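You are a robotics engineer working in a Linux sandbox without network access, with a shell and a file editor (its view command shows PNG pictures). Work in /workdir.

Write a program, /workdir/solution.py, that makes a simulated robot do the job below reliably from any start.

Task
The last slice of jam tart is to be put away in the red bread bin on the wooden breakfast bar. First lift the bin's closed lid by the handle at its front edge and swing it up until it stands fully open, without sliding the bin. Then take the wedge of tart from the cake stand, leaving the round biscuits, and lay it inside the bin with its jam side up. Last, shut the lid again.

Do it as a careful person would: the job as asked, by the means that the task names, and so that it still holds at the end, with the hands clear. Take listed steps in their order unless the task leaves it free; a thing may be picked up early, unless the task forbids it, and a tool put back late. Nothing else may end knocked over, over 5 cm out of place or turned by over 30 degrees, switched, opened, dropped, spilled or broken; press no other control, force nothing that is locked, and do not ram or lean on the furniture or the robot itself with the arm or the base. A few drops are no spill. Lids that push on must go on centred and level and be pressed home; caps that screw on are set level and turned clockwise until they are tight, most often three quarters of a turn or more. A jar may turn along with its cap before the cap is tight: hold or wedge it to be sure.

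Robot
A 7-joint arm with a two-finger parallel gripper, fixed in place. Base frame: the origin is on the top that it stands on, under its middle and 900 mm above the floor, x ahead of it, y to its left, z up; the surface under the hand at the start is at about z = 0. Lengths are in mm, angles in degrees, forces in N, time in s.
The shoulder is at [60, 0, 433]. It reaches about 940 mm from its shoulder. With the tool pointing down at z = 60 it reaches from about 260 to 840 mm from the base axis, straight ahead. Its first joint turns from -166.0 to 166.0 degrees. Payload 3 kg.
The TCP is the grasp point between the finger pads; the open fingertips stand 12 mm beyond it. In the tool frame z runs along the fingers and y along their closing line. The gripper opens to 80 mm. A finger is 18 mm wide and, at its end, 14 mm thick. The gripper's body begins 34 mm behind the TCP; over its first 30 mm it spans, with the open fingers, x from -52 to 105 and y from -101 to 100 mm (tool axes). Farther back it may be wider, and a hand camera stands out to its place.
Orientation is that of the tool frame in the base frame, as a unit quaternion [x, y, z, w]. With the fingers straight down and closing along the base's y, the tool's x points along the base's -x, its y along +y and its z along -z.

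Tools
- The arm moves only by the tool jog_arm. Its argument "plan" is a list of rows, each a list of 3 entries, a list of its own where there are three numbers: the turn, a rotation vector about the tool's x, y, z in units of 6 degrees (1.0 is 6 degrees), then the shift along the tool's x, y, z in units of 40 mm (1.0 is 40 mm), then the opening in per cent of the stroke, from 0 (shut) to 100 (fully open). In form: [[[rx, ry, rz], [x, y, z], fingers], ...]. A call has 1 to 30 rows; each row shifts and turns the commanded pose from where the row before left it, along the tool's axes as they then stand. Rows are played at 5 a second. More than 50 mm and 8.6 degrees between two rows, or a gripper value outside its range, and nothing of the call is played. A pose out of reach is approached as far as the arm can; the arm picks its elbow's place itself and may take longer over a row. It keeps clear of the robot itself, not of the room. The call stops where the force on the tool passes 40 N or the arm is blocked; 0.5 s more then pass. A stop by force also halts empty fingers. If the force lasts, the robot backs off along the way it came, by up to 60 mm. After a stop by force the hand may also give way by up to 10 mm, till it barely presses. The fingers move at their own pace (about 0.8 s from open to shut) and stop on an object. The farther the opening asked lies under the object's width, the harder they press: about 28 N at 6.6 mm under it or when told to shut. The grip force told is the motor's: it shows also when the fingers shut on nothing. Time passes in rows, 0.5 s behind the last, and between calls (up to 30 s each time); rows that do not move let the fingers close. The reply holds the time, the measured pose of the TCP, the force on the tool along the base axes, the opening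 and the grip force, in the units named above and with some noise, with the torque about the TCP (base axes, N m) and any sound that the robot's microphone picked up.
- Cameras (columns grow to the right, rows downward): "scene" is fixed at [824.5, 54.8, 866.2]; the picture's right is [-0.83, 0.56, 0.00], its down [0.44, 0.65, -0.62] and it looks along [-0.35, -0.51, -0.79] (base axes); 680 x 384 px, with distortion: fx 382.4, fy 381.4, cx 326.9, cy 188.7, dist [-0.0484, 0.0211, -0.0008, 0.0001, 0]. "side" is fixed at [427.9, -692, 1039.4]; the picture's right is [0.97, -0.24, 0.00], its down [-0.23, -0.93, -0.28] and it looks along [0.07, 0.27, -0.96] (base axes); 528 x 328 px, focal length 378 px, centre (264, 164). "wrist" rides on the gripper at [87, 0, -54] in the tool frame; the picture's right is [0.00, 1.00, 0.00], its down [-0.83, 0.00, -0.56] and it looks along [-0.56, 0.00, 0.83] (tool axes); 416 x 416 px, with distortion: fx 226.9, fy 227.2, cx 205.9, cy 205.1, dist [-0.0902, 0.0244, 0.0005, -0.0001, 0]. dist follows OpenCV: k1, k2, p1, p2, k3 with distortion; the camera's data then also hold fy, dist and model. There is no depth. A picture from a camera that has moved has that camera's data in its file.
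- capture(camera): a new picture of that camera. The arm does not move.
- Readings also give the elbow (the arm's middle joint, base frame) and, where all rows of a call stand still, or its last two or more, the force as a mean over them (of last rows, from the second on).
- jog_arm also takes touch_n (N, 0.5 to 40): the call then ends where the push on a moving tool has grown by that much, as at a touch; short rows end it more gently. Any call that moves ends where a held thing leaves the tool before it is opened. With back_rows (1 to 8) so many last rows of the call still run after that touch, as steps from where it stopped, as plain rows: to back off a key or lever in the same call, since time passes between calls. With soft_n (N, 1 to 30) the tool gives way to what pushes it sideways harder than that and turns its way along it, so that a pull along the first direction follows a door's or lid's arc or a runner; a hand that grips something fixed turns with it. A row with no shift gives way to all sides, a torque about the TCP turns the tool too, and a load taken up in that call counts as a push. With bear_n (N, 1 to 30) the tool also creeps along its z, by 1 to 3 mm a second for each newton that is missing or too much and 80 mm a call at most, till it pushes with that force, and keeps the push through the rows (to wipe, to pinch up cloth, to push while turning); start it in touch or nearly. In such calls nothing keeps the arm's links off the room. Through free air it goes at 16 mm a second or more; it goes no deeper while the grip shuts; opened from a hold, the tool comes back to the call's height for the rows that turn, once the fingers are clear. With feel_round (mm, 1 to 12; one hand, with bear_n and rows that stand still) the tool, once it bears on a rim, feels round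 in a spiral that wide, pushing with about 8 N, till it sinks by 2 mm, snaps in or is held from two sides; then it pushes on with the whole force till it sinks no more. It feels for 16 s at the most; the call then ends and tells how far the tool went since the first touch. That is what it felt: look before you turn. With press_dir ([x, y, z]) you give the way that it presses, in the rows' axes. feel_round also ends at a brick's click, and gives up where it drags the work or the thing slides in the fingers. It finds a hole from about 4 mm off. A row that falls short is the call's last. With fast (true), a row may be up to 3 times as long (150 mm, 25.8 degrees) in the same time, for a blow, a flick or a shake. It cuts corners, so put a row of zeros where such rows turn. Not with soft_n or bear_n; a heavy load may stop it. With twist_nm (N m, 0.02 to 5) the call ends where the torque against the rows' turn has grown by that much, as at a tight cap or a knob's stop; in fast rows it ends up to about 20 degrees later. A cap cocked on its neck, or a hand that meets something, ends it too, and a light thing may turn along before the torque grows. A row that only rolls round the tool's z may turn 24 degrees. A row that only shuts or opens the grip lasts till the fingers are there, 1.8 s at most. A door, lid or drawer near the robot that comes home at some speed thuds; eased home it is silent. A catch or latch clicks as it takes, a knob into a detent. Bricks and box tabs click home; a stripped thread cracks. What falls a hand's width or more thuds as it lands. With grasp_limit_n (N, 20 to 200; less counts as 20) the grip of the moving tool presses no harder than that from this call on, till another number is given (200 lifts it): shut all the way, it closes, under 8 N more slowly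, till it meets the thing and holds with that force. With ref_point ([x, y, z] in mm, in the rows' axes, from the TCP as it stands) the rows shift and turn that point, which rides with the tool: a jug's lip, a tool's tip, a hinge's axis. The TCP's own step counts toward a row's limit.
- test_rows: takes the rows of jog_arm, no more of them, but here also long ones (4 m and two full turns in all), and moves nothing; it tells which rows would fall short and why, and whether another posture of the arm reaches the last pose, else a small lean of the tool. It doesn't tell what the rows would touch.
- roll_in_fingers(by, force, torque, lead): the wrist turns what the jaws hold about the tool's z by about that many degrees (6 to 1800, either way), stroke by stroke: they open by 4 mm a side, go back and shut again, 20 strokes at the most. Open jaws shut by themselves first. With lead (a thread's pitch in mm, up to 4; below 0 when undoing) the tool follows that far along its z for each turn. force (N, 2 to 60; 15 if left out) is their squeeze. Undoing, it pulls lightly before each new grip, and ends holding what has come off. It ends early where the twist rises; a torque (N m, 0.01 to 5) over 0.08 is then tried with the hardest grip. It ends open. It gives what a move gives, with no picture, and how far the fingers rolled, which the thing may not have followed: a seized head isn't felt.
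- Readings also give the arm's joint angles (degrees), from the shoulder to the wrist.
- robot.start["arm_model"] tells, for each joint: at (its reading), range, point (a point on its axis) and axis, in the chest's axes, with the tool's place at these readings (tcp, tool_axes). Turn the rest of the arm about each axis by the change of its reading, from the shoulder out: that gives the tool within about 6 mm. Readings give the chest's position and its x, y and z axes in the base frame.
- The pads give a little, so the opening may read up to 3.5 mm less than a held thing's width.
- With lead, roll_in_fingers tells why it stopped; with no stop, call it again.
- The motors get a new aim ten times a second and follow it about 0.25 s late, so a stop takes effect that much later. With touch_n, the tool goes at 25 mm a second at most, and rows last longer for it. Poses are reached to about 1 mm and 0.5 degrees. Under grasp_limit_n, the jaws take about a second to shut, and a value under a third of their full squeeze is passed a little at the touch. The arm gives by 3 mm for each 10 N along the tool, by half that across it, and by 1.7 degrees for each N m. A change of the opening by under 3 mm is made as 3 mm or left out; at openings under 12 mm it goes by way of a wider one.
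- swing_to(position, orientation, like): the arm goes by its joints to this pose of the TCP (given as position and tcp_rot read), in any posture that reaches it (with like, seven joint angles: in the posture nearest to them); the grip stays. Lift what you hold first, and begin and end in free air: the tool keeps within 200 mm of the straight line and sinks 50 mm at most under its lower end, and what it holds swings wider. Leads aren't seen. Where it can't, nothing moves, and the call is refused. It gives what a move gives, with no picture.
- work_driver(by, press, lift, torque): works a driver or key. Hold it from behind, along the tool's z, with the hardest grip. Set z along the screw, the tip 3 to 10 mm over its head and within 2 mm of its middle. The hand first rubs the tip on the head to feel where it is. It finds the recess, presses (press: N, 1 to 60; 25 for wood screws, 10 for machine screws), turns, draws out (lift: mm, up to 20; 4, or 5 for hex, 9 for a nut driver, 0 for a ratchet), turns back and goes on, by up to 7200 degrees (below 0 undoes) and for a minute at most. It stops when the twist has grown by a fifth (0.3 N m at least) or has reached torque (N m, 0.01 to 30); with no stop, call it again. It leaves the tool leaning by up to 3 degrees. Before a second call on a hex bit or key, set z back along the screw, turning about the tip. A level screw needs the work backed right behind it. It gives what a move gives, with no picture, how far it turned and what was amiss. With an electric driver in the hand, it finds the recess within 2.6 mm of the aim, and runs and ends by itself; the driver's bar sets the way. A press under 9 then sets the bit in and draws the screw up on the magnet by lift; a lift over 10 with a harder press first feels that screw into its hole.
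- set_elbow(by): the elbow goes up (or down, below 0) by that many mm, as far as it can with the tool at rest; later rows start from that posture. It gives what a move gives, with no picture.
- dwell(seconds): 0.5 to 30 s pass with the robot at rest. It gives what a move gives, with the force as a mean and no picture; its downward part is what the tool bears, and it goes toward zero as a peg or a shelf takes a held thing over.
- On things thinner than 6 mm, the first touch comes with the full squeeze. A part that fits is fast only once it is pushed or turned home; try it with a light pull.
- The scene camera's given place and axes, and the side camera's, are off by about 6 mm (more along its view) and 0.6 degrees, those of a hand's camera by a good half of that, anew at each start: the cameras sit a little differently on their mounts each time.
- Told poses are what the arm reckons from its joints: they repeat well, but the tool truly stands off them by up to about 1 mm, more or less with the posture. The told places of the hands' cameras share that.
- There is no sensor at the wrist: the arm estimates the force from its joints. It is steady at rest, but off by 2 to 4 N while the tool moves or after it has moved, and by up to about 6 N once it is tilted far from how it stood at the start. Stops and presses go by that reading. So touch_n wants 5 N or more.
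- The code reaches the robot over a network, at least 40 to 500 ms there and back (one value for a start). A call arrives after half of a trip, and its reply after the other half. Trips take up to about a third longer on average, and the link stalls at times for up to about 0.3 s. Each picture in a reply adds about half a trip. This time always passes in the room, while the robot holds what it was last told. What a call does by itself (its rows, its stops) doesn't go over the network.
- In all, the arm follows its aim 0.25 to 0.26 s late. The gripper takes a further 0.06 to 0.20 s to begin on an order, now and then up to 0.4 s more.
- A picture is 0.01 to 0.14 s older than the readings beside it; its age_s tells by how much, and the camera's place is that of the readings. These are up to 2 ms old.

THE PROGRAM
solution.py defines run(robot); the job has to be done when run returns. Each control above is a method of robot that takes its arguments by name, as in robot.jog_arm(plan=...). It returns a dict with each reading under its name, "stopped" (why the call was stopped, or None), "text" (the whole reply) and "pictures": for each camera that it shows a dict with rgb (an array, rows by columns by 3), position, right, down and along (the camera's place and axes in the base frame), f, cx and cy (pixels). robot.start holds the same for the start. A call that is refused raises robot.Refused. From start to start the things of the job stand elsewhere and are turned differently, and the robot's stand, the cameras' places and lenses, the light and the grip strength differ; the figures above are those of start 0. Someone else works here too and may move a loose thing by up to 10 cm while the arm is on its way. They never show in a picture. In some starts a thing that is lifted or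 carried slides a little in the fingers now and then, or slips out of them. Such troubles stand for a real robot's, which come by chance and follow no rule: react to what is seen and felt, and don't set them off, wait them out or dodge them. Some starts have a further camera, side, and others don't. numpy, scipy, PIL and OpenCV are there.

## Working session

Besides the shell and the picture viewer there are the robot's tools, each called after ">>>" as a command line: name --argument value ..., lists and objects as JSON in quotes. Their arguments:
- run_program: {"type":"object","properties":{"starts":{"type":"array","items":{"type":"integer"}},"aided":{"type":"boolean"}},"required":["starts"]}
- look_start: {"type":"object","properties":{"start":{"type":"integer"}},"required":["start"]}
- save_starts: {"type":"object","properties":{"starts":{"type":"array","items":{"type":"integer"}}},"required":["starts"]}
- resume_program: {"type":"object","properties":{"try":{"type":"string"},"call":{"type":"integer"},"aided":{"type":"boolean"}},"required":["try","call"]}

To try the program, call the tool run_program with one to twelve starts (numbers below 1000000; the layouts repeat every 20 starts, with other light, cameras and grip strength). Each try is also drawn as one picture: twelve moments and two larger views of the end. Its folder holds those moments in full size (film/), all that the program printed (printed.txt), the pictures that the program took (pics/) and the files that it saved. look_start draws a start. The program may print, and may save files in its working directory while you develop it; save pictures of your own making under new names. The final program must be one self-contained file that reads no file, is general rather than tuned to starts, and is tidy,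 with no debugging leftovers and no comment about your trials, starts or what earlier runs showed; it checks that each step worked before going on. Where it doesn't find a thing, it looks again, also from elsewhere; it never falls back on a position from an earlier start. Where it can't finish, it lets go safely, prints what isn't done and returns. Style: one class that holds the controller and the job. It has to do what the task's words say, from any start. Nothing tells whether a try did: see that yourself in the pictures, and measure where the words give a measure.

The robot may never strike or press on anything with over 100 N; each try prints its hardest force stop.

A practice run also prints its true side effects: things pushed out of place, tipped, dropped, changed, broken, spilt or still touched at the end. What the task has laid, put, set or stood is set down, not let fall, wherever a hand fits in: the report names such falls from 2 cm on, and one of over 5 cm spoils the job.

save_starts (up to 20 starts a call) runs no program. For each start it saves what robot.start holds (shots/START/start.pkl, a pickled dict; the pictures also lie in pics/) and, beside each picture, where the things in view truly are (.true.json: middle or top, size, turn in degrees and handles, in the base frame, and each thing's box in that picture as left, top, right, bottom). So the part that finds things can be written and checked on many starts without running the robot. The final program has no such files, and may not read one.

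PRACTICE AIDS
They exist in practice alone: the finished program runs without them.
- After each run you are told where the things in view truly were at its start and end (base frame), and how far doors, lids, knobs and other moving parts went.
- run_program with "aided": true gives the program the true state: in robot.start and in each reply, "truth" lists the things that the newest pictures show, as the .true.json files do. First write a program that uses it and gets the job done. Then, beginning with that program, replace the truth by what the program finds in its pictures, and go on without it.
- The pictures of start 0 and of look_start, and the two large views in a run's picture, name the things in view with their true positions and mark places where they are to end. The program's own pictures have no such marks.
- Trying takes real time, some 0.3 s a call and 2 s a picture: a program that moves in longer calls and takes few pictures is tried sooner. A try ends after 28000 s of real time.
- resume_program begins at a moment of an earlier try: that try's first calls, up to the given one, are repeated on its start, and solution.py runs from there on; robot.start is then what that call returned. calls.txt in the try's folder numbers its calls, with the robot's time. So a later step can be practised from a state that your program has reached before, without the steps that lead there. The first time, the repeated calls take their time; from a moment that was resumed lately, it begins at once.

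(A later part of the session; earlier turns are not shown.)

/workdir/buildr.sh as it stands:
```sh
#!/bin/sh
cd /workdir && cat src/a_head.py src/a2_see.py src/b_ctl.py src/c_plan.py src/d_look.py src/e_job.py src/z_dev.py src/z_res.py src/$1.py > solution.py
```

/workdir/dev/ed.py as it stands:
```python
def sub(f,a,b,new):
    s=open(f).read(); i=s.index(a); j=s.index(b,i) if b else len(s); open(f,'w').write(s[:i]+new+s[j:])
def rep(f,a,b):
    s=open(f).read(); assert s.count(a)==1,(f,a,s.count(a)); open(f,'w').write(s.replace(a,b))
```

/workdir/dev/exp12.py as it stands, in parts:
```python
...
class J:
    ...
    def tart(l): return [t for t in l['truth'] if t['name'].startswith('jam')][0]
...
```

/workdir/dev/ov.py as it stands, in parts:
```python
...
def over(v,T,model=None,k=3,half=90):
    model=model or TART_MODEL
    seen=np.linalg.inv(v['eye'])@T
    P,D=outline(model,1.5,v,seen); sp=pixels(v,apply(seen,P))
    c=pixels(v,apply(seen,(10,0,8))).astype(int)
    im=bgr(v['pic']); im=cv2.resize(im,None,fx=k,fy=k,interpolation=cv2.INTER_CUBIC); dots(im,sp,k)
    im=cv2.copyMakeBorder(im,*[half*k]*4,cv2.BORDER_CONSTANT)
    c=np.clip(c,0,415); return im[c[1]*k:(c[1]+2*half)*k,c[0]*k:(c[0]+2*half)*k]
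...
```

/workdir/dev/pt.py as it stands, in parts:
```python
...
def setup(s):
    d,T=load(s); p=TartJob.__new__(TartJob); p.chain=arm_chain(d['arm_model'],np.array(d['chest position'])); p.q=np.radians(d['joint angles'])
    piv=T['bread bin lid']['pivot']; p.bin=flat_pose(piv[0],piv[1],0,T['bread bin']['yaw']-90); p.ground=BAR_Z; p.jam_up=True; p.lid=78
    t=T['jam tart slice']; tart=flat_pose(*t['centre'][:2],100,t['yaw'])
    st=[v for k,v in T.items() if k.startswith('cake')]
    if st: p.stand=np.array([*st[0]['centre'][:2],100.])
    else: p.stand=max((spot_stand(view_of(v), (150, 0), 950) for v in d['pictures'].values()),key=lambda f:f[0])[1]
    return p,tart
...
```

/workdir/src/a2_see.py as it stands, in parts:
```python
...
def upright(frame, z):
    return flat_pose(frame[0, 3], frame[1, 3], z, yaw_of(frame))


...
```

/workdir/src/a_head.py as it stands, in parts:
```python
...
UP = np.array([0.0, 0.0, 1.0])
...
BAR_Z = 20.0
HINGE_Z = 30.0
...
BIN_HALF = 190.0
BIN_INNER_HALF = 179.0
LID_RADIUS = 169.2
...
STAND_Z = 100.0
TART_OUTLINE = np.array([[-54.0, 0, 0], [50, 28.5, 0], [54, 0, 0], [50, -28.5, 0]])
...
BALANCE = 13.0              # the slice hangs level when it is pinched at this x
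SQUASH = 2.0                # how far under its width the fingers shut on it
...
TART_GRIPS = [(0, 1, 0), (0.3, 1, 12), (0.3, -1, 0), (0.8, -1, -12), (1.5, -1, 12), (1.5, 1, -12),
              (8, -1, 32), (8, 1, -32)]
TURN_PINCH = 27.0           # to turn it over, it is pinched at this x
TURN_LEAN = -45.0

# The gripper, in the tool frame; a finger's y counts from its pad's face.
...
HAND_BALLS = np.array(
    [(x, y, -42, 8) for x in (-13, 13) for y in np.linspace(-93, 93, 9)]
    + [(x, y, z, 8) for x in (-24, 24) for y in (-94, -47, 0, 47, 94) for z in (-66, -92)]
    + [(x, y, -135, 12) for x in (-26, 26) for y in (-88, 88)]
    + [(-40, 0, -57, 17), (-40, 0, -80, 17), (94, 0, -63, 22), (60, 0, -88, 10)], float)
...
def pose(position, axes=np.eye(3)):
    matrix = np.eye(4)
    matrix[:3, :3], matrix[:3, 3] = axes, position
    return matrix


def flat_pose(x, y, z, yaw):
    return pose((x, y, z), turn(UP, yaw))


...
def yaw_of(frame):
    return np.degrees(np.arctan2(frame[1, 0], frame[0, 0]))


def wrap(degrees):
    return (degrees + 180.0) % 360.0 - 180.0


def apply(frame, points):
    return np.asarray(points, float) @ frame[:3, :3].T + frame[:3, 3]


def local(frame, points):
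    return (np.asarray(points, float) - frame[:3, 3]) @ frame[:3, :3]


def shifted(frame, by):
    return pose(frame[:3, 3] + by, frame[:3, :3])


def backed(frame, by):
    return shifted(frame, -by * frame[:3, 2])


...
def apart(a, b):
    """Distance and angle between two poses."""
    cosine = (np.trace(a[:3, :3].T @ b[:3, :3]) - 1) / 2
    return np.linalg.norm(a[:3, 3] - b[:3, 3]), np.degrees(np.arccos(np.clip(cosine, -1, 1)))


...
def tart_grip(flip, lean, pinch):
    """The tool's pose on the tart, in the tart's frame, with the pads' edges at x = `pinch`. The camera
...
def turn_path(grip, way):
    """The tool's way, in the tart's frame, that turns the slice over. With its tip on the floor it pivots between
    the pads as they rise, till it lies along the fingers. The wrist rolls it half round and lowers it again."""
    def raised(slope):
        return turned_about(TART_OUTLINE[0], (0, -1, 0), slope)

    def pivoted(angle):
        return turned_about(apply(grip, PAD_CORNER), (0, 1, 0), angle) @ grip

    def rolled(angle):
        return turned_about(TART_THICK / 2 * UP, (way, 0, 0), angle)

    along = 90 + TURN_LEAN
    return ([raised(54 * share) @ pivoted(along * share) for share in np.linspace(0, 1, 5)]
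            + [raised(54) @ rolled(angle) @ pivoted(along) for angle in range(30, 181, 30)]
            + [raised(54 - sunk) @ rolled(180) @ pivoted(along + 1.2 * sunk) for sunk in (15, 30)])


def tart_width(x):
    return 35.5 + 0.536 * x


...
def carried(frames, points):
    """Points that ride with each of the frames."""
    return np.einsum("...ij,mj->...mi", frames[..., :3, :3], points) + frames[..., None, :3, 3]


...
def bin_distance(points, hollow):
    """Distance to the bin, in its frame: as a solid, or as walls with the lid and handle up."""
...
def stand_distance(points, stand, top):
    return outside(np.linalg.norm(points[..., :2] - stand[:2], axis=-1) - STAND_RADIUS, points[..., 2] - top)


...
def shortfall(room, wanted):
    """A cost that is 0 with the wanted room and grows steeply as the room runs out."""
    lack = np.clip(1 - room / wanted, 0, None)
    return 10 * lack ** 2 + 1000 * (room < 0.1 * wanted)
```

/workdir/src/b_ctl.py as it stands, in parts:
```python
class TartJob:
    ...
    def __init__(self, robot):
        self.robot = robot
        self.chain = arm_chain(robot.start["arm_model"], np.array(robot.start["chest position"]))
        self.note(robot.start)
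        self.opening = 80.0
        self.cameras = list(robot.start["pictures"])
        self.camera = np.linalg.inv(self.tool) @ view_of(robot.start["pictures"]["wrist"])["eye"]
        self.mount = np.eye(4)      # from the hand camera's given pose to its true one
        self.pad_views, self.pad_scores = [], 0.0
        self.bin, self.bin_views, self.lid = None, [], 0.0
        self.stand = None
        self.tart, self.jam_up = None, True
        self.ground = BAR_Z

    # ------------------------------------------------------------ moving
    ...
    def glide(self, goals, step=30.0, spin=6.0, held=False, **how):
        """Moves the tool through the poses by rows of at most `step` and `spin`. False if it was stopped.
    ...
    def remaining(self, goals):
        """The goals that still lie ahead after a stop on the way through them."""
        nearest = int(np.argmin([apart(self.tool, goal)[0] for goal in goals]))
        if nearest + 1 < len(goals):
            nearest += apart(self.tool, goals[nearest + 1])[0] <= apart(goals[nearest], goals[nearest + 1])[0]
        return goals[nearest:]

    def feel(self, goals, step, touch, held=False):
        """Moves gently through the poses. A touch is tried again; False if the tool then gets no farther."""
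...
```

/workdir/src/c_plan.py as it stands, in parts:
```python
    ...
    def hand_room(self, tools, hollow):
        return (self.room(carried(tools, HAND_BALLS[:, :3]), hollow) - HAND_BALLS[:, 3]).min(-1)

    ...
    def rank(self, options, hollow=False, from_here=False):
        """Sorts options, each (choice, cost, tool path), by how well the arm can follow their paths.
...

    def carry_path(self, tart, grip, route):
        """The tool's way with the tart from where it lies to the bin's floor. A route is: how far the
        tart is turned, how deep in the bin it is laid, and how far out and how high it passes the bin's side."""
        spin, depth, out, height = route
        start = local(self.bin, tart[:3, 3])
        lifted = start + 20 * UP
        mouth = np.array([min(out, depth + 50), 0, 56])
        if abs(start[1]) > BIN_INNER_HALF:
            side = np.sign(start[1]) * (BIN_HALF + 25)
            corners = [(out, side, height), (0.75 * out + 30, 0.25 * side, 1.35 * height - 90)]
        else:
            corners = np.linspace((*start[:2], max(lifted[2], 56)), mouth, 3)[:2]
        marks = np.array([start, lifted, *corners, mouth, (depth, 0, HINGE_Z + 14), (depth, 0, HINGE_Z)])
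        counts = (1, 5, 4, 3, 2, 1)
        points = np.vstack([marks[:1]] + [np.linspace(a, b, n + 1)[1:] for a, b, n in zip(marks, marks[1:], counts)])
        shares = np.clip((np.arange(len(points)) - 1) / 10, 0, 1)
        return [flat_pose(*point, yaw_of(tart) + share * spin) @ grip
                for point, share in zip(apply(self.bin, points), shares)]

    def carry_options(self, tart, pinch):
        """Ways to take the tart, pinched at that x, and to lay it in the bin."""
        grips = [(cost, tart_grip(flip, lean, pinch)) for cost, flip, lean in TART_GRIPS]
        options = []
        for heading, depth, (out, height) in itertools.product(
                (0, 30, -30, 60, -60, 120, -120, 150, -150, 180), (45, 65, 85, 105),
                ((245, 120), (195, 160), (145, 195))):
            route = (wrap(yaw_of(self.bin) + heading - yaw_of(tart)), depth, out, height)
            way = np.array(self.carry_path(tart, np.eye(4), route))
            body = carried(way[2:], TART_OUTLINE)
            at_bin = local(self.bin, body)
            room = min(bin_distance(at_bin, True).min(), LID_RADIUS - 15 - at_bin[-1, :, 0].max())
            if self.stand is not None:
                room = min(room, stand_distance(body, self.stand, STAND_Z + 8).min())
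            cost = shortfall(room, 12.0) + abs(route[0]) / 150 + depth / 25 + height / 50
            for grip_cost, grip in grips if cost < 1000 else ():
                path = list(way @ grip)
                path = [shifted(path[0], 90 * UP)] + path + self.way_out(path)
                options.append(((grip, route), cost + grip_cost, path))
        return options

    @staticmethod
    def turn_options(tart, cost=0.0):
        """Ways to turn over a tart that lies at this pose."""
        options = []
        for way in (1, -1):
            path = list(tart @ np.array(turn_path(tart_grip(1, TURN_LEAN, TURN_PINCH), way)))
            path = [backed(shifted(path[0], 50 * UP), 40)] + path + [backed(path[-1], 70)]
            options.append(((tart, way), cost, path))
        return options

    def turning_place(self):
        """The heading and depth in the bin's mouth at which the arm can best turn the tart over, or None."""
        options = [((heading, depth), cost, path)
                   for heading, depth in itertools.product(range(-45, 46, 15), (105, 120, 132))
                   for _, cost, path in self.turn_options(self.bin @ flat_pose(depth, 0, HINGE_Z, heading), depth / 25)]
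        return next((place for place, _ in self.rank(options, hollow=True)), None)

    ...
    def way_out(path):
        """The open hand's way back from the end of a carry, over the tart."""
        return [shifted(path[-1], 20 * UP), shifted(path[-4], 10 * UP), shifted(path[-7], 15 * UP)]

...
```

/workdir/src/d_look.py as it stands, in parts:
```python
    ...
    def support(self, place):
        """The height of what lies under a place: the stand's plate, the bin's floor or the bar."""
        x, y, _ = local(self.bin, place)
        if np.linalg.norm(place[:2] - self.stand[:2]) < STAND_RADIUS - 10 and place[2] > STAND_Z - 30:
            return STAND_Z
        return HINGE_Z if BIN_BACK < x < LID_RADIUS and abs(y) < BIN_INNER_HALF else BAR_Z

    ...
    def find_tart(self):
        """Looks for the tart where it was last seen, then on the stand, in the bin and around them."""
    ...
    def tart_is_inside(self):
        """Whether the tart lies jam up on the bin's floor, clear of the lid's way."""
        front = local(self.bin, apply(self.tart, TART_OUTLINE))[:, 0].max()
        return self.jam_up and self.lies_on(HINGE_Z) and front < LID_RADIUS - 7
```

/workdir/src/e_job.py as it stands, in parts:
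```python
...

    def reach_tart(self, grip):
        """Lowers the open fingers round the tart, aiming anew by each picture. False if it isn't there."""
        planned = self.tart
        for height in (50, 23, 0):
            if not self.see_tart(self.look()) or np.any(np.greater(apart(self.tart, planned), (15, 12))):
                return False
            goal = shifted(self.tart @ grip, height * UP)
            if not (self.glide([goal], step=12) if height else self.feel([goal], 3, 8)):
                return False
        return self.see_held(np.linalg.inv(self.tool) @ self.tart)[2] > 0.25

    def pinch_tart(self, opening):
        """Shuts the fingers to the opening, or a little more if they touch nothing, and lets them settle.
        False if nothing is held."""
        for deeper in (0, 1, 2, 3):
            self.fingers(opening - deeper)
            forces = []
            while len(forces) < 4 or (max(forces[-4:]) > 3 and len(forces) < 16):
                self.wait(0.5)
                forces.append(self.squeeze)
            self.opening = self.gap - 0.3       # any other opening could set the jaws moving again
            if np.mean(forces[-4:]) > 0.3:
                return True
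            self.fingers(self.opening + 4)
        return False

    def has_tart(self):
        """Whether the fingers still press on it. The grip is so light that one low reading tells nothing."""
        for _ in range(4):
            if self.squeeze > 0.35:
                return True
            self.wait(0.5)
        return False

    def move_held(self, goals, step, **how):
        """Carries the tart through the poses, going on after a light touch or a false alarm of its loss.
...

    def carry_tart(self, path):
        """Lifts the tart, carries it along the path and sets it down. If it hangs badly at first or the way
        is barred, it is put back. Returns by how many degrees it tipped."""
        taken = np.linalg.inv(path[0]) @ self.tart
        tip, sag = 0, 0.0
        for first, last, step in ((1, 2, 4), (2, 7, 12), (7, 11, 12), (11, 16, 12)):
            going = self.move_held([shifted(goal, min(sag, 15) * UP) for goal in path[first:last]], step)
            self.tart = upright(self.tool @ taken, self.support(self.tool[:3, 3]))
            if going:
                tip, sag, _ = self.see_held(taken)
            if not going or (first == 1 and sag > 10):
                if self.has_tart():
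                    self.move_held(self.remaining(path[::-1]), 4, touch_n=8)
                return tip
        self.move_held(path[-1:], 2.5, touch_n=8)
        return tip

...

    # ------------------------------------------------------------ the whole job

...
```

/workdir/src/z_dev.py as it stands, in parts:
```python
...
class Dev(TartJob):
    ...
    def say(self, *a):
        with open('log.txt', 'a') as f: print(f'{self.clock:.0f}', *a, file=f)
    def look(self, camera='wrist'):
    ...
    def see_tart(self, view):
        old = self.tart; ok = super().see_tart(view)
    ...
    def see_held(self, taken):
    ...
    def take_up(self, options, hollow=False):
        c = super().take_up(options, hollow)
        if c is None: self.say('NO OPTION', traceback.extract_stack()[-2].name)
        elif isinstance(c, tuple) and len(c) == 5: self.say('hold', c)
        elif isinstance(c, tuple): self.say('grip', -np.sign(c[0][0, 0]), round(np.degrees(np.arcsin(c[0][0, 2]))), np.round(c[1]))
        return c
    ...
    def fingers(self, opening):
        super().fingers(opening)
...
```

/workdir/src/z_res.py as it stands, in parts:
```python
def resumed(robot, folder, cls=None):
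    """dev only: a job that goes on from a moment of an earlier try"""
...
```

```bash
cd /workdir && python3 - <<'E'
exec(open('dev/ed.py').read())
f='src/c_plan.py'
sub(f,'    def carry_path','    @staticmethod\n    def turn_options','''    def carry_path(self, tart, grip, route):
        """The tool's way with the tart from where it lies to the bin's floor. A route is: how far the
        tart is turned, how deep in the bin it is laid, and how far out and how high it passes the bin's side."""
        spin, depth, out, height = route
        start = local(self.bin, tart[:3, 3])
        lifted = np.array([*start[:2], max(start[2] + 20, HINGE_Z + 16)])
        mouth = np.array([min(out, depth + 50), 0, CARRY_Z])
        if abs(start[1]) > BIN_INNER_HALF - 40:
            side = np.clip(start[1], -BIN_HALF - 25, BIN_HALF + 25)
            corners = [(out, side, height), (0.75 * out + 30, 0.25 * side, max(1.35 * height - 100, CARRY_Z))]
        else:
            corners = np.linspace((*start[:2], CARRY_Z), mouth, 3)[:2]
        marks = np.array([lifted, *corners, mouth, (depth, 0, HINGE_Z + 14), (depth, 0, HINGE_Z)])
        counts = (5, 4, 3, 2, 1)
        points = np.vstack([marks[:1]] + [np.linspace(a, b, n + 1)[1:] for a, b, n in zip(marks, marks[1:], counts)])
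        yaws = yaw_of(tart) + spin * np.clip(np.arange(len(points)) / 10, 0, 1)
        return [tart @ grip] + [flat_pose(*point, yaw) @ grip for point, yaw in zip(apply(self.bin, points), yaws)]

    def carry_options(self, tart, places):
        """Ways to take the tart and to lay it in the bin at one of the places, each a heading and a depth."""
        grips = [(cost, tart_grip(flip, lean, self.balance)) for cost, flip, lean in TART_GRIPS]
        options = []
        for (heading, depth), (out, height) in itertools.product(places, PASSES):
            route = (wrap(yaw_of(self.bin) + heading - yaw_of(tart)), depth, out, height)
            way = np.array(self.carry_path(tart, np.eye(4), route))
            body = carried(way[2:], TART_OUTLINE)
            at_bin = local(self.bin, body)
            room = min(bin_distance(at_bin, True).min(), stand_distance(body, self.stand, STAND_Z + 8).min())
            if self.jam_up:
                room = min(room, LID_RADIUS - 15 - at_bin[-1, :, 0].max())
            cost = shortfall(room, 12.0) + abs(route[0]) / 150 + depth / 25 + height / 50 + out / 500
            for grip_cost, grip in grips if cost < 1000 else ():
                path = list(way @ grip)
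                path = [shifted(path[0], 90 * UP)] + path + self.way_out(path)
                options.append(((grip, route), cost + grip_cost, path))
        return options

''')
sub(f,'    @staticmethod\n    def turn_options','    @staticmethod\n    def way_out','''    @staticmethod
    def turn_options(tart):
        """The two ways round to turn over a tart that lies at this pose."""
        grip, options = tart_grip(1, TURN_LEAN, TURN_PINCH), []
        for way in (1, -1):
            path = list(tart @ turn_path(grip, way))
            options.append(((grip, way), 0.0, [backed(shifted(path[0], 50 * UP), 40), *path, backed(path[-1], 70)]))
        return options

    def turning_places(self):
        """The headings and depths in the bin's mouth at which the arm can best turn the tart over."""
        options = [((heading, TURN_DEPTH), abs(heading) / 30, path) for heading in range(-45, 46, 15)
                   for _, _, path in self.turn_options(self.bin @ flat_pose(TURN_DEPTH, 0, HINGE_Z, heading))]
        return list(dict.fromkeys(place for place, _ in self.rank(options, hollow=True)))[:2]

''')
f='src/a_head.py'
rep(f,'''TURN_PINCH = 27.0           # to turn it over, it is pinched at this x
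TURN_LEAN = -45.0
''','''# Where it may be laid, in the bin's frame: (heading, x). How it may pass the bin's side wall: (x, z).
PLACES = list(itertools.product((0, 30, -30, 60, -60, 120, -120, 150, -150, 180), (45, 65, 85, 105)))
CARRY_Z = 56.0
PASSES = [(245, CARRY_Z), (290, CARRY_Z), (245, 120), (195, 160), (145, 195)]
# A slice that has fallen on its face is turned over in the bin's mouth, pinched near its crust.
TURN_DEPTH = 132.0
TURN_PINCH = 27.0
TURN_LEAN = -45.0
TURN_SLOPE = 52.0
''')
sub(f,'    along = 90 + TURN_LEAN','def tart_width','''    along = 90 + TURN_LEAN
    return np.array([raised(TURN_SLOPE * share) @ pivoted(along * share) for share in np.linspace(0, 1, 5)]
                    + [raised(TURN_SLOPE) @ rolled(angle) @ pivoted(along) for angle in range(30, 181, 30)]
                    + [raised(TURN_SLOPE - sunk) @ rolled(180) @ pivoted(along + 1.2 * sunk) for sunk in (15, 30)])


''')
rep('src/b_ctl.py','''        self.ground = BAR_Z
''','''        self.balance, self.squash = BALANCE, SQUASH
        self.ground = BAR_Z
''')
f='src/e_job.py'
sub(f,'    def reach_tart','    def pinch_tart','''    def reach_tart(self, grip):
        """Lowers the open fingers round the tart, aiming anew by each picture. False if it isn't there."""
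        planned, jam_up = self.tart, self.jam_up
        for height in (50, 23, 0):
            if not self.see_tart(self.look()) or self.jam_up != jam_up:
                return False
            if np.any(np.greater(apart(self.tart, planned), (15, 12))):
                return False
            goal = shifted(self.tart @ grip, height * self.tart[:3, 2])
            arrived = self.glide([goal], step=12) if height else self.feel([goal], 3, 8)
            if not arrived and (height or apart(self.tool, goal)[0] > 6 or not self.glide([shifted(self.tool, 3 * UP)])):
                return False
        return self.see_held(np.linalg.inv(self.tool) @ self.tart)[2] > 0.25

''')
sub(f,'    def carry_tart','    # ------------------------------------------------------------ the whole job','''    def take_tart(self, grip, pinch):
        """Goes down to the tart and pinches it at that x. Returns the tool's pose in its frame, or None."""
        self.opening = tart_width(pinch) + 7
        if not self.reach_tart(grip):
            return None
        taken = np.linalg.inv(self.tart) @ self.tool
        return taken if self.pinch_tart(tart_width(pinch + taken[0, 3] - grip[0, 3]) - self.squash) else None

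    def carry_tart(self, path):
        """Lifts the tart, carries it along the path and sets it down. If it hangs badly at first or the way
        is barred, it is put back. False if it doesn't get to the end."""
        taken, sag = np.linalg.inv(path[0]) @ self.tart, 0.0
        for first, last, step in ((1, 2, 4), (2, 7, 12), (7, 11, 12), (11, 16, 12)):
            going = self.move_held([shifted(goal, min(sag, 15) * UP) for goal in path[first:last]], step)
            self.tart = upright(self.tool @ taken, self.support(self.tool[:3, 3]))
            if going:
                tip, sag, _ = self.see_held(taken)
                if first == 1 and sag > 10:
                    self.balance = np.clip(self.balance + np.clip(tip / 6, -3, 3), BALANCE - 5, BALANCE + 5)
                    going = False
            if not going:
                self.squash = min(self.squash + 0.2, SQUASH + 0.4)
                if self.has_tart():
                    self.move_held(self.remaining(path[::-1]), 4, touch_n=8)
                return False
        self.move_held(path[-1:], 2.5, touch_n=8)
        return True

    def move_tart(self, places):
        """Takes the tart from where it lies to one of the places in the bin. True if it was set down there."""
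        choice = self.take_up(self.carry_options(self.tart, places), hollow=True)
        if choice is None:
            return False
        grip, route = choice
        taken = self.take_tart(grip, self.balance)
        path = None if taken is None else self.carry_path(self.tart, taken, route)
        laid = path is not None and self.carry_tart(path)
        self.fingers(tart_width(BALANCE) + 10)
        self.glide(self.way_out(path) if laid else [shifted(self.tool, 30 * UP)], step=12)
        return laid

    def turn_tart(self):
        """Turns the tart over where it lies. False if there is no room for that."""
        choice = self.take_up(self.turn_options(self.tart), hollow=True)
        if choice is None:
            return False
        grip, way = choice
        taken = self.take_tart(grip, TURN_PINCH)
        if taken is not None:
            self.glide(self.tart @ turn_path(taken, way)[1:], step=5, spin=5)
        self.fingers(75)
        self.glide([backed(self.tool, 70)], step=10)
        return True

    def put_tart(self):
        """Brings the tart into the bin, jam up. Wherever it has fallen, it is taken up and set down anew."""
        laid = False
        for _ in range(12):
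            self.find_tart()
            if laid and self.tart_is_inside():
                return
            self.ground = min(BAR_Z, self.tart[2, 3])
            if self.jam_up:
                laid = self.move_tart(PLACES)
            else:
                laid = False
                if self.support(self.tart[:3, 3]) != HINGE_Z or not self.turn_tart():
                    self.move_tart(self.turning_places())
        self.find_tart()
        if not self.tart_is_inside():
            raise RuntimeError("the tart could not be laid in with its jam side up")

''')
f='src/z_dev.py'
rep(f,"        elif isinstance(c, tuple): self.say('grip'","        elif isinstance(c, tuple): self.say('grip'")
E
cat > src/r2.py <<'E'
def run(robot):
    job = resumed(robot, '029_start19'); job.opening = 80; job.tart = job.bin @ flat_pose(85, 0, 30, 180)
    def st(tag):
        job.look(); t = job.truth['jam tart slice']
        job.say(f'#{len(job.shots)-1}', tag, f'{job.gap}/{job.squeeze}', 'tilt', t['tilt'], 'z', t['foot_top_z'], 'in tool', local(job.tool, t['centre']), 'F', job.force)
    try:
        job.find_tart(); job.move_tart(job.turning_places())
        for k in range(2):
            job.find_tart()
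            grip, way = job.take_up(job.turn_options(job.tart), hollow=True)
            taken = job.take_tart(grip, TURN_PINCH); st('pinched')
            path = job.tart @ turn_path(taken, way)
            for a, b in ((1, 3), (3, 5), (5, 8), (8, 11), (11, 12), (12, 13)):
                job.glide(path[a:b], step=5, spin=5); st(f'at {b-1}')
            job.fingers(75); st('open'); job.glide([backed(job.tool, 70)], step=10); st('back')
    finally: pickle.dump(job.shots, open('shots.pkl', 'wb'))
E
./buildr.sh r2
```

```text
(no output)
```

>>> resume_program --try "029_start19" --call 60 --aided true

```text
start 19: the program crashed; ended at 110 s after 5 calls; force stops 0; side effects: none; picture: runs/030_start19/film.png
truly, at the start (base frame, mm): bread bin lid middle [277.0, -325.0, 136.0], turned to -0.0 degrees (shut 0.0, open 78.0); jam tart slice middle [259.0, -713.0, 109.0], turned -74.0 degrees; bread bin middle [343.0, -320.0, 113.0], turned -86.0 degrees; grater presser middle [-203.0, -738.0, 196.0], turned to -0.0 degrees (shut 0.0, open 120.0); calculator key 7 middle [-57.0, -504.0, 16.0], slid to -0.0 (shut 0.0, open 3.0); calculator key 4 middle [-80.0, -509.0, 16.0], slid to -0.0 (shut 0.0, open 3.0); calculator key 1 middle [-104.0, -514.0, 16.0], slid to -0.0 (shut 0.0, open 3.0); calculator clear key middle [-128.0, -520.0, 16.0], slid to -0.0 (shut 0.0, open 3.0); calculator key 8 middle [-51.0, -527.0, 16.0], slid to -0.0 (shut 0.0, open 3.0); calculator key 5 middle [-75.0, -532.0, 16.0], slid to -0.0 (shut 0.0, open 3.0); calculator key 2 middle [-99.0, -538.0, 16.0], slid to -0.0 (shut 0.0, open 3.0); calculator key 0 middle [-123.0, -543.0, 16.0], slid to -0.0 (shut 0.0, open 3.0); walnut middle [-192.0, -298.0, 21.0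], turned 10.0 degrees; calculator key 9 middle [-46.0, -551.0, 16.0], slid to -0.0 (shut 0.0, open 3.0); calculator key 6 middle [-70.0, -556.0, 16.0], slid to -0.0 (shut 0.0, open 3.0); calculator key 3 middle [-94.0, -561.0, 16.0], slid to -0.0 (shut 0.0, open 3.0)
truly, at the end (base frame, mm): bread bin lid middle [467.0, -310.0, 160.0], turned to 78.0 degrees (shut 0.0, open 78.0); jam tart slice middle [302.0, -324.0, 39.0], turned 6.0 degrees; bread bin top [352.0, -319.0, 30.0], turned -86.0 degrees; bread bin middle [343.0, -319.0, 113.0], turned -86.0 degrees; dipped biscuit middle [305.0, -630.0, 106.0], turned -106.0 degrees; dipped biscuit middle [331.0, -648.0, 117.0], turned -105.0 degrees; chocolate chip biscuit middle [322.0, -688.0, 106.0], turned -105.0 degrees; cake stand middle [302.0, -691.0, 63.0], turned -86.0 degrees; calculator key 7 middle [-57.0, -504.0, 16.0], slid to -0.0 (shut 0.0, open 3.0); calculator key 8 middle [-51.0, -527.0, 16.0], slid to -0.0 (shut 0.0, open 3.0); calculator key 9 middle [-46.0, -551.0, 16.0], slid to -0.0 (shut 0.0, open 3.0); calculator key 4 middle [-80.0, -509.0, 16.0], slid to -0.0 (shut 0.0, open 3.0); calculator divide key middle [-41.0, -574.0, 16.0], slid to -0.0 (shut 0.0, open 3.0); calculator key 5 middle [-75.0, -532.0, 16.0], slid to -0.0 (shut 0.0, open 3.0); calculator middle [-62.0, -542.0, 7.0], turned -78.0 degrees; cocoa biscuit middle [360.0, -737.0, 106.0], turned -106.0 degrees
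truly, parts that move: bread bin lid turns from 0 (shut) to 78 (open) degrees: -0 at the start, -0 to 78 on the way, 78 at the end; grater presser turns from 0 (shut) to 120 (open) degrees: -0 at the start, -0 to -0 on the way, -0 at the end; calculator key 7 slides from 0 (shut) to 3 (open) mm: -0 at the start, -0 to -0 on the way, -0 at the end; calculator key 4 slides from 0 (shut) to 3 (open) mm: -0 at the start, -0 to -0 on the way, -0 at the end; calculator key 1 slides from 0 (shut) to 3 (open) mm: -0 at the start, -0 to -0 on the way, -0 at the end; calculator clear key slides from 0 (shut) to 3 (open) mm: -0 at the start, -0 to -0 on the way, -0 at the end; calculator key 8 slides from 0 (shut) to 3 (open) mm: -0 at the start, -0 to -0 on the way, -0 at the end; calculator key 5 slides from 0 (shut) to 3 (open) mm: -0 at the start, -0 to -0 on the way, -0 at the end
Traceback (most recent call last):
  File "solution.py", line 1455, in run
    grip, way = job.take_up(job.turn_options(job.tart), hollow=True)
    ^^^^^^^^^
TypeError: cannot unpack non-iterable NoneType object
```

```bash
cd /workdir && cat runs/030_start19/log.txt
```

```text
107 #0 tart True sh 0.94 up d [-0.9 -1.5  0.   0.2] err [-1.2 -1.  -0.5 -0. ]
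107 NO OPTION move_tart
109 #1 tart True sh 0.95 up d [ 0. -0.  0.  0.] err [-1.1 -1.  -0.5  0. ]
109 NO OPTION run
```

```bash
cd /workdir && python3 - <<'E'
exec(open('dev/ed.py').read())
rep('src/c_plan.py','''            if self.jam_up:
                room = min(room, LID_RADIUS - 15 - at_bin[-1, :, 0].max())
''','')
rep('src/a_head.py','(45, 65, 85, 105)','(45, 65, 85)')
E
grep -h " grip " runs/0[12][09]_*/log.txt | cut -d' ' -f2- | awk '{print $2,$3,$(NF-2),$(NF-1),$NF}' | sort | uniq -c; ./buildr.sh r2
```

```text
     26 -1.0 -12 85. 245. 120.]
      1 -1.0 0 85. 145. 195.]
      2 -1.0 12 105. 195. 160.]
      3 -1.0 32 105. 245. 120.]
      1 -1.0 32 85. 245. 120.]
      3 1.0 12 105. 245. 120.]
     14 1.0 12 85. 245. 120.]
```

>>> resume_program --try "029_start19" --call 60 --aided true

```text
start 19: the program crashed; ended at 110 s after 5 calls; force stops 0; side effects: none; picture: runs/031_start19/film.png
truly, at the start (base frame, mm): bread bin lid middle [277.0, -325.0, 136.0], turned to -0.0 degrees (shut 0.0, open 78.0); jam tart slice middle [259.0, -713.0, 109.0], turned -74.0 degrees; bread bin middle [343.0, -320.0, 113.0], turned -86.0 degrees; grater presser middle [-203.0, -738.0, 196.0], turned to -0.0 degrees (shut 0.0, open 120.0); calculator key 7 middle [-57.0, -504.0, 16.0], slid to -0.0 (shut 0.0, open 3.0); calculator key 4 middle [-80.0, -509.0, 16.0], slid to -0.0 (shut 0.0, open 3.0); calculator key 1 middle [-104.0, -514.0, 16.0], slid to -0.0 (shut 0.0, open 3.0); calculator clear key middle [-128.0, -520.0, 16.0], slid to -0.0 (shut 0.0, open 3.0); calculator key 8 middle [-51.0, -527.0, 16.0], slid to -0.0 (shut 0.0, open 3.0); calculator key 5 middle [-75.0, -532.0, 16.0], slid to -0.0 (shut 0.0, open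 3.0); calculator key 2 middle [-99.0, -538.0, 16.0], slid to -0.0 (shut 0.0, open 3.0); calculator key 0 middle [-123.0, -543.0, 16.0], slid to -0.0 (shut 0.0, open 3.0); walnut middle [-192.0, -298.0, 21.0], turned 10.0 degrees; calculator key 9 middle [-46.0, -551.0, 16.0], slid to -0.0 (shut 0.0, open 3.0); calculator key 6 middle [-70.0, -556.0, 16.0], slid to -0.0 (shut 0.0, open 3.0); calculator key 3 middle [-94.0, -561.0, 16.0], slid to -0.0 (shut 0.0, open 3.0)
truly, at the end (base frame, mm): bread bin lid middle [467.0, -310.0, 160.0], turned to 78.0 degrees (shut 0.0, open 78.0); jam tart slice middle [302.0, -324.0, 39.0], turned 6.0 degrees; bread bin top [352.0, -319.0, 30.0], turned -86.0 degrees; bread bin middle [343.0, -319.0, 113.0], turned -86.0 degrees; dipped biscuit middle [305.0, -630.0, 106.0], turned -106.0 degrees; dipped biscuit middle [331.0, -648.0, 117.0], turned -105.0 degrees; chocolate chip biscuit middle [322.0, -688.0, 106.0], turned -105.0 degrees; cake stand middle [302.0, -691.0, 63.0], turned -86.0 degrees; calculator key 7 middle [-57.0, -504.0, 16.0], slid to -0.0 (shut 0.0, open 3.0); calculator key 8 middle [-51.0, -527.0, 16.0], slid to -0.0 (shut 0.0, open 3.0); calculator key 9 middle [-46.0, -551.0, 16.0], slid to -0.0 (shut 0.0, open 3.0); calculator key 4 middle [-80.0, -509.0, 16.0], slid to -0.0 (shut 0.0, open 3.0); calculator divide key middle [-41.0, -574.0, 16.0], slid to -0.0 (shut 0.0, open 3.0); calculator key 5 middle [-75.0, -532.0, 16.0], slid to -0.0 (shut 0.0, open 3.0); calculator middle [-62.0, -542.0, 7.0], turned -78.0 degrees; cocoa biscuit middle [360.0, -737.0, 106.0], turned -106.0 degrees
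truly, parts that move: bread bin lid turns from 0 (shut) to 78 (open) degrees: -0 at the start, -0 to 78 on the way, 78 at the end; grater presser turns from 0 (shut) to 120 (open) degrees: -0 at the start, -0 to -0 on the way, -0 at the end; calculator key 7 slides from 0 (shut) to 3 (open) mm: -0 at the start, -0 to -0 on the way, -0 at the end; calculator key 4 slides from 0 (shut) to 3 (open) mm: -0 at the start, -0 to -0 on the way, -0 at the end; calculator key 1 slides from 0 (shut) to 3 (open) mm: -0 at the start, -0 to -0 on the way, -0 at the end; calculator clear key slides from 0 (shut) to 3 (open) mm: -0 at the start, -0 to -0 on the way, -0 at the end; calculator key 8 slides from 0 (shut) to 3 (open) mm: -0 at the start, -0 to -0 on the way, -0 at the end; calculator key 5 slides from 0 (shut) to 3 (open) mm: -0 at the start, -0 to -0 on the way, -0 at the end
Traceback (most recent call last):
  File "solution.py", line 1453, in run
    grip, way = job.take_up(job.turn_options(job.tart), hollow=True)
    ^^^^^^^^^
TypeError: cannot unpack non-iterable NoneType object
```

```bash
cd /workdir && grep " grip " runs/0[12][09]_*/log.txt | grep 105 | cut -c6-; cat > dev/pt2.py <<'E'
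from pt import *
p,tart=setup(19); T=flat_pose(302,-324,30,6); print(local(p.bin,T[:3,3]),wrap(yaw_of(T)-yaw_of(p.bin)))
pl=p.turning_places(); print(pl); p.balance=13
op=p.carry_options(T,pl); print(len(op))
for (g,route),c,path in op[:16]:
    r=p.rank([(0,c,path)],hollow=True); print(-np.sign(g[0,0]),round(np.degrees(np.arcsin(g[0,2]))),np.array(route),round(c,1),p.hand_room(np.array(path),True).min().round(),len(r))
E
cd dev; python3 pt2.py
```

```text
019_start0/log.txt:49 grip 1.0 12 [117. 105. 245. 120.]
019_start2/log.txt:50 grip -1.0 32 [ 29. 105. 245. 120.]
019_start2/log.txt:80 grip -1.0 32 [ 30. 105. 245. 120.]
020_start11/log.txt:64 grip -1.0 0 [-105.   85.  145.  195.]
020_start11/log.txt:83 grip -1.0 12 [ 45. 105. 195. 160.]
020_start11/log.txt:122 grip -1.0 12 [ 45. 105. 195. 160.]
020_start2/log.txt:50 grip -1.0 32 [ 30. 105. 245. 120.]
029_start32/log.txt:53 grip 1.0 12 [ 51. 105. 245. 120.]
029_start32/log.txt:79 grip 1.0 12 [ 51. 105. 245. 120.]
[85.  2. 30.] -178.0
[(15, 132.0), (30, 132.0)]
80
1.0 0 [-167.  132.  245.   56.] 8.0 -17.0 0
1.0 12 [-167.  132.  245.   56.] 8.3 -20.0 0
-1.0 0 [-167.  132.  245.   56.] 8.3 -28.0 0
-1.0 -12 [-167.  132.  245.   56.] 8.8 -20.0 0
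-1.0 12 [-167.  132.  245.   56.] 9.5 -23.0 0
1.0 -12 [-167.  132.  245.   56.] 9.5 -20.0 0
-1.0 32 [-167.  132.  245.   56.] 16.0 -18.0 0
1.0 -32 [-167.  132.  245.   56.] 16.0 -19.0 0
1.0 0 [-167.  132.  290.   56.] 8.1 -17.0 0
1.0 12 [-167.  132.  290.   56.] 8.4 -20.0 0
-1.0 0 [-167.  132.  290.   56.] 8.4 -28.0 0
-1.0 -12 [-167.  132.  290.   56.] 8.9 -20.0 0
-1.0 12 [-167.  132.  290.   56.] 9.6 -23.0 0
1.0 -12 [-167.  132.  290.   56.] 9.6 -20.0 0
-1.0 32 [-167.  132.  290.   56.] 16.1 -18.0 0
1.0 -32 [-167.  132.  290.   56.] 16.1 -19.0 0
```

```bash
cd /workdir && python3 - <<'E'
exec(open('dev/ed.py').read())
f='src/c_plan.py'
sub(f,'    def carry_path','    def carry_options','''    def carry_path(self, tart, grip, route):
        """The tool's way with the tart from where it lies to the bin's floor. A route is: how far the
        tart is turned, how deep in the bin it is laid, and how it passes the bin's side wall."""
        spin, depth, out, height, early = route
        x, y, z = local(self.bin, tart[:3, 3])
        if abs(y) > BIN_INNER_HALF:
            side = np.clip(y, -BIN_HALF - 25, BIN_HALF + 25)
            corners = [(out, side, height, early), (0.75 * out + 30, side / 4, max(1.35 * height - 95, CARRY_Z), 1)]
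        else:
            out = max(x, min(80 + 2 * abs(spin), 190))
            corners = [(out, 0.7 * y, CARRY_Z, 0), (out, 0, CARRY_Z, 1)]
        marks = np.array([(x, y, max(z + 20, HINGE_Z + 16), 0), *corners, (min(out, depth + 50), 0, CARRY_Z, 1),
                          (depth, 0, HINGE_Z + 14, 1), (depth, 0, HINGE_Z, 1)])
        marks = np.vstack([marks[:1]] + [np.linspace(a, b, count + 1)[1:]
                                         for a, b, count in zip(marks, marks[1:], (5, 4, 3, 2, 1))])
        return [tart @ grip] + [flat_pose(*apply(self.bin, mark[:3]), yaw_of(tart) + spin * mark[3]) @ grip
                                for mark in marks]

''')
rep(f,'''(out, height) in itertools.product(places, PASSES):
            route = (wrap(yaw_of(self.bin) + heading - yaw_of(tart)), depth, out, height)''','''(out, height, early) in itertools.product(places, PASSES):
            route = (wrap(yaw_of(self.bin) + heading - yaw_of(tart)), depth, out, height, early)''')
f='src/a_head.py'
sub(f,'# Where it may be laid','# A slice that has fallen','''# Where it may be laid, in the bin's frame: (heading, x).
PLACES = [*itertools.product((0, 30, -30, 60, -60, 180), (45, 65, 85)),
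          *itertools.product((120, -120, 150, -150), (65, 85, 105))]
CARRY_Z = 56.0
# How it may pass the bin's side wall: (x, z, share of its turn that is made by then).
PASSES = [(245, CARRY_Z, 0), (290, CARRY_Z, 0.5), (245, 120, 0), (245, 120, 0.5), (195, 160, 0.5), (145, 195, 0.5)]
''')
E
cd dev; python3 pt2.py | head -12
```

```text
[85.  2. 30.] -178.0
[(15, 132.0), (30, 132.0)]
96
1.0 0 [-167.  132.  245.   56.    0.] 8.0 -14.0 0
1.0 12 [-167.  132.  245.   56.    0.] 8.3 1.0 0
-1.0 0 [-167.  132.  245.   56.    0.] 8.3 -28.0 0
-1.0 -12 [-167.  132.  245.   56.    0.] 8.8 -14.0 0
-1.0 12 [-167.  132.  245.   56.    0.] 9.5 -23.0 0
1.0 -12 [-167.  132.  245.   56.    0.] 9.5 -17.0 0
-1.0 32 [-167.  132.  245.   56.    0.] 16.0 -2.0 0
1.0 -32 [-167.  132.  245.   56.    0.] 16.0 -17.0 0
1.0 0 [-167.  132.  290.   56.    0.] 8.1 -14.0 0
```

```bash
cd /workdir/dev && cat >> pt2.py <<'E'
path=np.array(op[1][2]); print(p.hand_room(path,True)); print(local(p.bin,path[:,:3,3]).T)
r=p.room(carried(path,HAND_BALLS[:,:3]),True)-HAND_BALLS[:,3]; print(HAND_BALLS[r.argmin(1)].T)
E
python3 pt2.py | tail -8
```

```text
[ 1. 33. 27. 40. 57. 69. 70. 71. 68. 53. 38. 68. 65. 63. 60. 35. 10. 16. 10. 58. 59.]
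[[ 83.  83.  83. 104. 125. 146. 167. 188. 188. 190. 191. 192. 190. 187. 184. 159. 134. 134. 134. 184. 192.]
 [  2.   2.   2.   2.   2.   2.   1.   1.   3.   3.   2.   1.   1.   1.   1.   1.   1.   1.   1.   1.   1.]
 [135.  45.  65.  66.  68.  69.  70.  71.  71.  71.  71.  71.  71.  71.  71.  65.  59.  45.  65.  81.  86.]]
[[ -40.  -26.  -40.  -40.  -40.   94.   94.   94.   26.  -26.   26.   26.   26.   26.   26.   26.   26.   26.   26.   94.   94.]
 [   0.  -88.    0.    0.    0.    0.    0.    0.   88.   88.   88.   88.   88.   88.   88.   88.   88.   88.   88.    0.    0.]
 [ -57. -135.  -80.  -80.  -80.  -63.  -63.  -63. -135. -135. -135. -135. -135. -135. -135. -135. -135. -135. -135.  -63.  -63.]
 [  17.   12.   17.   17.   17.   22.   22.   22.   12.   12.   12.   12.   12.   12.   12.   12.   12.   12.   12.   22.   22.]]
```

```bash
cd /workdir && python3 - <<'E'
exec(open('dev/ed.py').read())
f='src/c_plan.py'
rep(f,'[shifted(path[0], 90 * UP)] + path','[self.over(path[0], 85)] + path')
rep(f,'''    @staticmethod
    def turn_options(tart):''','''    def turn_options(self, tart):''')
rep(f,'[backed(shifted(path[0], 50 * UP), 40), *path','[self.over(path[0], 85), *path')
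rep(f,'''    def carry_options''','''    def over(self, tool, height):
        """A pose on the way down to a grip on the tart. In the bin, that way comes in under the roof."""
        inside = self.support(tool[:3, 3]) == HINGE_Z
        return shifted(tool, height * UP + inside * max(height - 23, 0) * self.bin[:3, 0])

    def carry_options''')
rep('src/e_job.py','goal = shifted(self.tart @ grip, height * self.tart[:3, 2])','goal = self.over(self.tart @ grip, height)')
E
cd dev; python3 pt2.py | head -10
```

```text
[85.  2. 30.] -178.0
[(15, 132.0), (0, 132.0)]
96
1.0 0 [-167.  132.  245.   56.    0.] 8.0 2.0 0
1.0 12 [-167.  132.  245.   56.    0.] 8.3 10.0 0
-1.0 0 [-167.  132.  245.   56.    0.] 8.3 -11.0 0
-1.0 -12 [-167.  132.  245.   56.    0.] 8.8 -14.0 0
-1.0 12 [-167.  132.  245.   56.    0.] 9.5 7.0 0
1.0 -12 [-167.  132.  245.   56.    0.] 9.5 -14.0 0
-1.0 32 [-167.  132.  245.   56.    0.] 16.0 -2.0 0
```

```bash
cd /workdir && python3 - <<'E'
exec(open('dev/ed.py').read())
f='src/c_plan.py'
sub(f,'    def turning_places','    @staticmethod\n    def way_out','''    def turning_places(self):
        """Places in the bin's mouth, the cheaper the nearer to a heading at which the arm can turn the tart over."""
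        options = [(heading, abs(heading) / 30, path) for heading in range(-45, 46, 15)
                   for _, _, path in self.turn_options(self.bin @ flat_pose(TURN_DEPTH, 0, HINGE_Z, heading))]
        good = np.array(list(dict.fromkeys(heading for heading, _ in self.rank(options, hollow=True)))[:3])
        return [(4 * np.abs(wrap(good - heading)).min(initial=180) ** 0.5, heading, TURN_DEPTH)
                for heading in range(-135, 136, 15)]

''')
rep(f,'for (heading, depth), (out, height, early) in','for (cost, heading, depth), (out, height, early) in')
rep(f,'            cost = shortfall(room, 12.0) +','            cost += shortfall(room, 12.0) +')
rep(f,'at one of the places, each a heading and a depth."""','at one of the places."""')
f='src/a_head.py'
sub(f,'# Where it may be laid','CARRY_Z = ','''# Where it may be laid, in the bin's frame: (cost, heading, x).
PLACES = [*itertools.product([0], (0, 30, -30, 60, -60, 180), (45, 65, 85)),
          *itertools.product([0], (120, -120, 150, -150), (65, 85, 105))]
''')
E
cat > dev/pt3.py <<'E'
from pt import *
def chain(p,T,up):
    out=''
    for k in range(5):
        p.ground=min(BAR_Z,T[2,3])
        if not up and p.support(T[:3,3])==HINGE_Z and p.rank(p.turn_options(T),True): up=True; out+='T'; continue
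        r=p.rank(p.carry_options(T,PLACES if up else p.tp),True)
        if not r: return out+'x'
        T=p.carry_path(T,np.eye(4),r[0][0][1])[-1]; out+='c'
        if up: return out
    return out+'x'
if __name__=='__main__':
  for s in map(int,sys.argv[1:]):
    p,tart=setup(s); p.balance=13; p.tp=p.turning_places(); t=time.time()
    r=p.rank(p.carry_options(tart,PLACES),True); g,route=r[0][0]; t=time.time()-t
    way=p.carry_path(tart,np.eye(4),route); out=[]
    for k in (4,5,6,7,8,10):
        w=way[k]; x,y,_=local(p.bin,w[:3,3]); d=np.linalg.norm(w[:2,3]-p.stand[:2])-150
        out.append(f'{d:4.0f}:'+(chain(p,upright(w,20 if x<225 else 0),False) if d>0 else '').ljust(5))
    print(f'{s:2d}',-int(np.sign(g[0,0])),round(np.degrees(np.arcsin(g[0,2]))),np.array(route[:4]),route[4],f'{t:.1f}s',*out)
E
cd dev; export OMP_NUM_THREADS=1; python3 pt3.py 0 1 2 3 4 5 6 7 8 9 > /tmp/a.txt & cd /workdir/dev; python3 pt3.py 10 11 12 13 14 15 16 17 18 19 >/tmp/b.txt; wait; cat /tmp/a.txt /tmp/b.txt
```

```text
 0 1 12 [ 85.  85. 245. 120.] 0.5 1.3s  -33:         0:x       35:x       69:ccTc   106:cTc    182:cTc  
 1 1 12 [ 79.  85. 245. 120.] 0 1.2s   50:cccTc  115:cTc    181:cTc    213:cTc    247:cTc    318:cTc  
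 2 -1 32 [ 58. 105. 245. 120.] 0 1.0s    1:x       43:x       86:x      117:cTc    149:cTc    220:cTc  
 3 1 12 [ 89.  85. 245. 120.] 0 1.2s   12:x       61:ccTc   110:cTc    143:ccTc   179:cTc    253:cTc  
 4 1 12 [ 78.  85. 245. 120.] 0 1.3s   31:x       84:cTc    138:cTc    169:cTc    202:cTc    273:cTc  
 5 1 12 [ 78.  85. 245. 120.] 0.5 1.2s   59:ccTc   127:cTc    194:cTc    226:cTc    259:cTc    329:cTc  
 6 1 12 [ 78.  85. 245. 120.] 0.5 1.0s   13:x       65:x      117:cTc    148:cTc    180:cTc    250:cTc  
 7 1 12 [ 78.  85. 245. 120.] 0.5 1.1s   22:x       74:x      126:cTc    156:cTc    188:cTc    257:cTc  
 8 -1 -12 [ 86.  85. 245. 120.] 0 1.1s   70:cTc    127:cTc    185:cccccx  213:cTc    243:cTc    309:cTc  
 9 1 12 [ 80.  85. 245. 120.] 0.5 1.2s   29:x       80:x      132:cTc    158:cTc    186:cTc    250:cTc  
10 1 12 [ 78.  85. 245. 120.] 0.5 1.3s   17:x       69:x      121:cTc    152:cTc    185:cTc    255:cTc  
11 -1 12 [ 43. 105. 195. 160.] 0.5 1.1s  -33:         9:x       52:x       88:x      125:x      202:cTc  
12 1 12 [ 48. 105. 245. 120.] 0.5 1.2s   33:x       85:cTc    138:cccccx  167:cTc    199:cTc    267:cTc  
13 1 12 [ 73.  85. 245. 120.] 0 1.2s   -0:        45:x       92:x      119:cTc    150:cTc    217:cTc  
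14 1 12 [ 71.  85. 245. 120.] 0.5 1.3s   23:x       71:x      119:cTc    140:cTc    165:cTc    223:cTc  
15 1 12 [ 80.  85. 245. 120.] 0 1.3s   18:x       67:ccTc   118:x      146:cTc    178:cTc    246:cTc  
16 1 12 [ 76.  85. 245. 120.] 0 1.1s  -11:        32:x       76:x      105:cTc    137:cTc    206:cTc  
17 1 12 [ 78.  85. 245. 120.] 0 1.1s   18:x       70:ccTc   123:x      153:cTc    186:cTc    256:cTc  
18 1 12 [ 82.  85. 245. 120.] 0.5 1.0s   13:x       65:x      119:cTc    152:cTc    187:cTc    261:cTc  
19 1 12 [ 78.  85. 245. 120.] 0.5 1.0s  -31:         6:x       43:x       70:cTc    102:cTc    171:cTc  
```

```bash
cd /workdir/dev && cat > pt4.py <<'E'
from pt import *
for s,k in [(6,5),(7,5),(9,5),(14,5),(15,6),(16,6),(11,7),(7,4)]:
    p,tart=setup(s); p.balance=13
    r=p.rank(p.carry_options(tart,PLACES),True); g,route=r[0][0]
    w=p.carry_path(tart,np.eye(4),route)[k]; x,y,_=local(p.bin,w[:3,3]); T=upright(w,20 if x<225 else 0); p.ground=T[2,3]
    print(s,k,np.array([x,y,wrap(yaw_of(T)-yaw_of(p.bin))]),local(p.bin,p.stand)[:2],end=' ')
    for c,f,l in TART_GRIPS:
        G=T@tart_grip(f,l,13); path=[p.over(G,85),G]
        print(f'({f},{l})',int(p.hand_room(np.array(path),True).min()),len(p.rank([(0,0,path)],True)),end=' | ')
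    print(len(p.rank(p.carry_options(T,PLACES),True)))
E
python3 pt4.py
```

```text
6 5 [224. 264. 133.] [ 95. 436.] (1,0) -4 0 | (1,12) -9 0 | (-1,0) -47 0 | (-1,-12) -65 0 | (-1,12) -27 0 | (1,-12) -12 0 | (-1,32) -6 0 | (1,-32) -33 0 | 0
7 5 [223. 264. 133.] [ 84. 440.] (1,0) -4 0 | (1,12) -9 0 | (-1,0) -45 0 | (-1,-12) -57 0 | (-1,12) -27 0 | (1,-12) -3 0 | (-1,32) -6 0 | (1,-32) -24 0 | 0
9 5 [215. 258. 132.] [ 51. 419.] (1,0) -9 0 | (1,12) -10 0 | (-1,0) -39 0 | (-1,-12) -51 0 | (-1,12) -22 0 | (1,-12) -6 0 | (-1,32) -11 0 | (1,-32) -18 0 | 0
14 5 [212. 252. 137.] [ 31. 379.] (1,0) -6 0 | (1,12) -9 0 | (-1,0) -47 0 | (-1,-12) -59 0 | (-1,12) -27 0 | (1,-12) -13 0 | (-1,32) -4 0 | (1,-32) -27 0 | 0
15 6 [245. 215. 100.] [ 81. 426.] (1,0) -8 0 | (1,12) -9 0 | (-1,0) -8 0 | (-1,-12) -3 0 | (-1,12) -9 0 | (1,-12) -3 0 | (-1,32) -12 0 | (1,-32) -16 0 | 0
16 6 [245. 215. 104.] [107. 393.] (1,0) -12 0 | (1,12) -3 0 | (-1,0) -30 0 | (-1,-12) -39 0 | (-1,12) -17 0 | (1,-12) -10 0 | (-1,32) -9 0 | (1,-32) -26 0 | 0
11 7 [190. 175. 134.] [114. 400.] (1,0) 0 0 | (1,12) -7 0 | (-1,0) -17 0 | (-1,-12) -26 0 | (-1,12) -4 0 | (1,-12) -6 0 | (-1,32) 2 0 | (1,-32) -17 0 | 0
7 4 [201. 313. 125.] [ 84. 440.] (1,0) -38 0 | (1,12) -24 0 | (-1,0) -47 0 | (-1,-12) -66 0 | (-1,12) -27 0 | (1,-12) -50 0 | (-1,32) -4 0 | (1,-32) -63 0 | 0
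```

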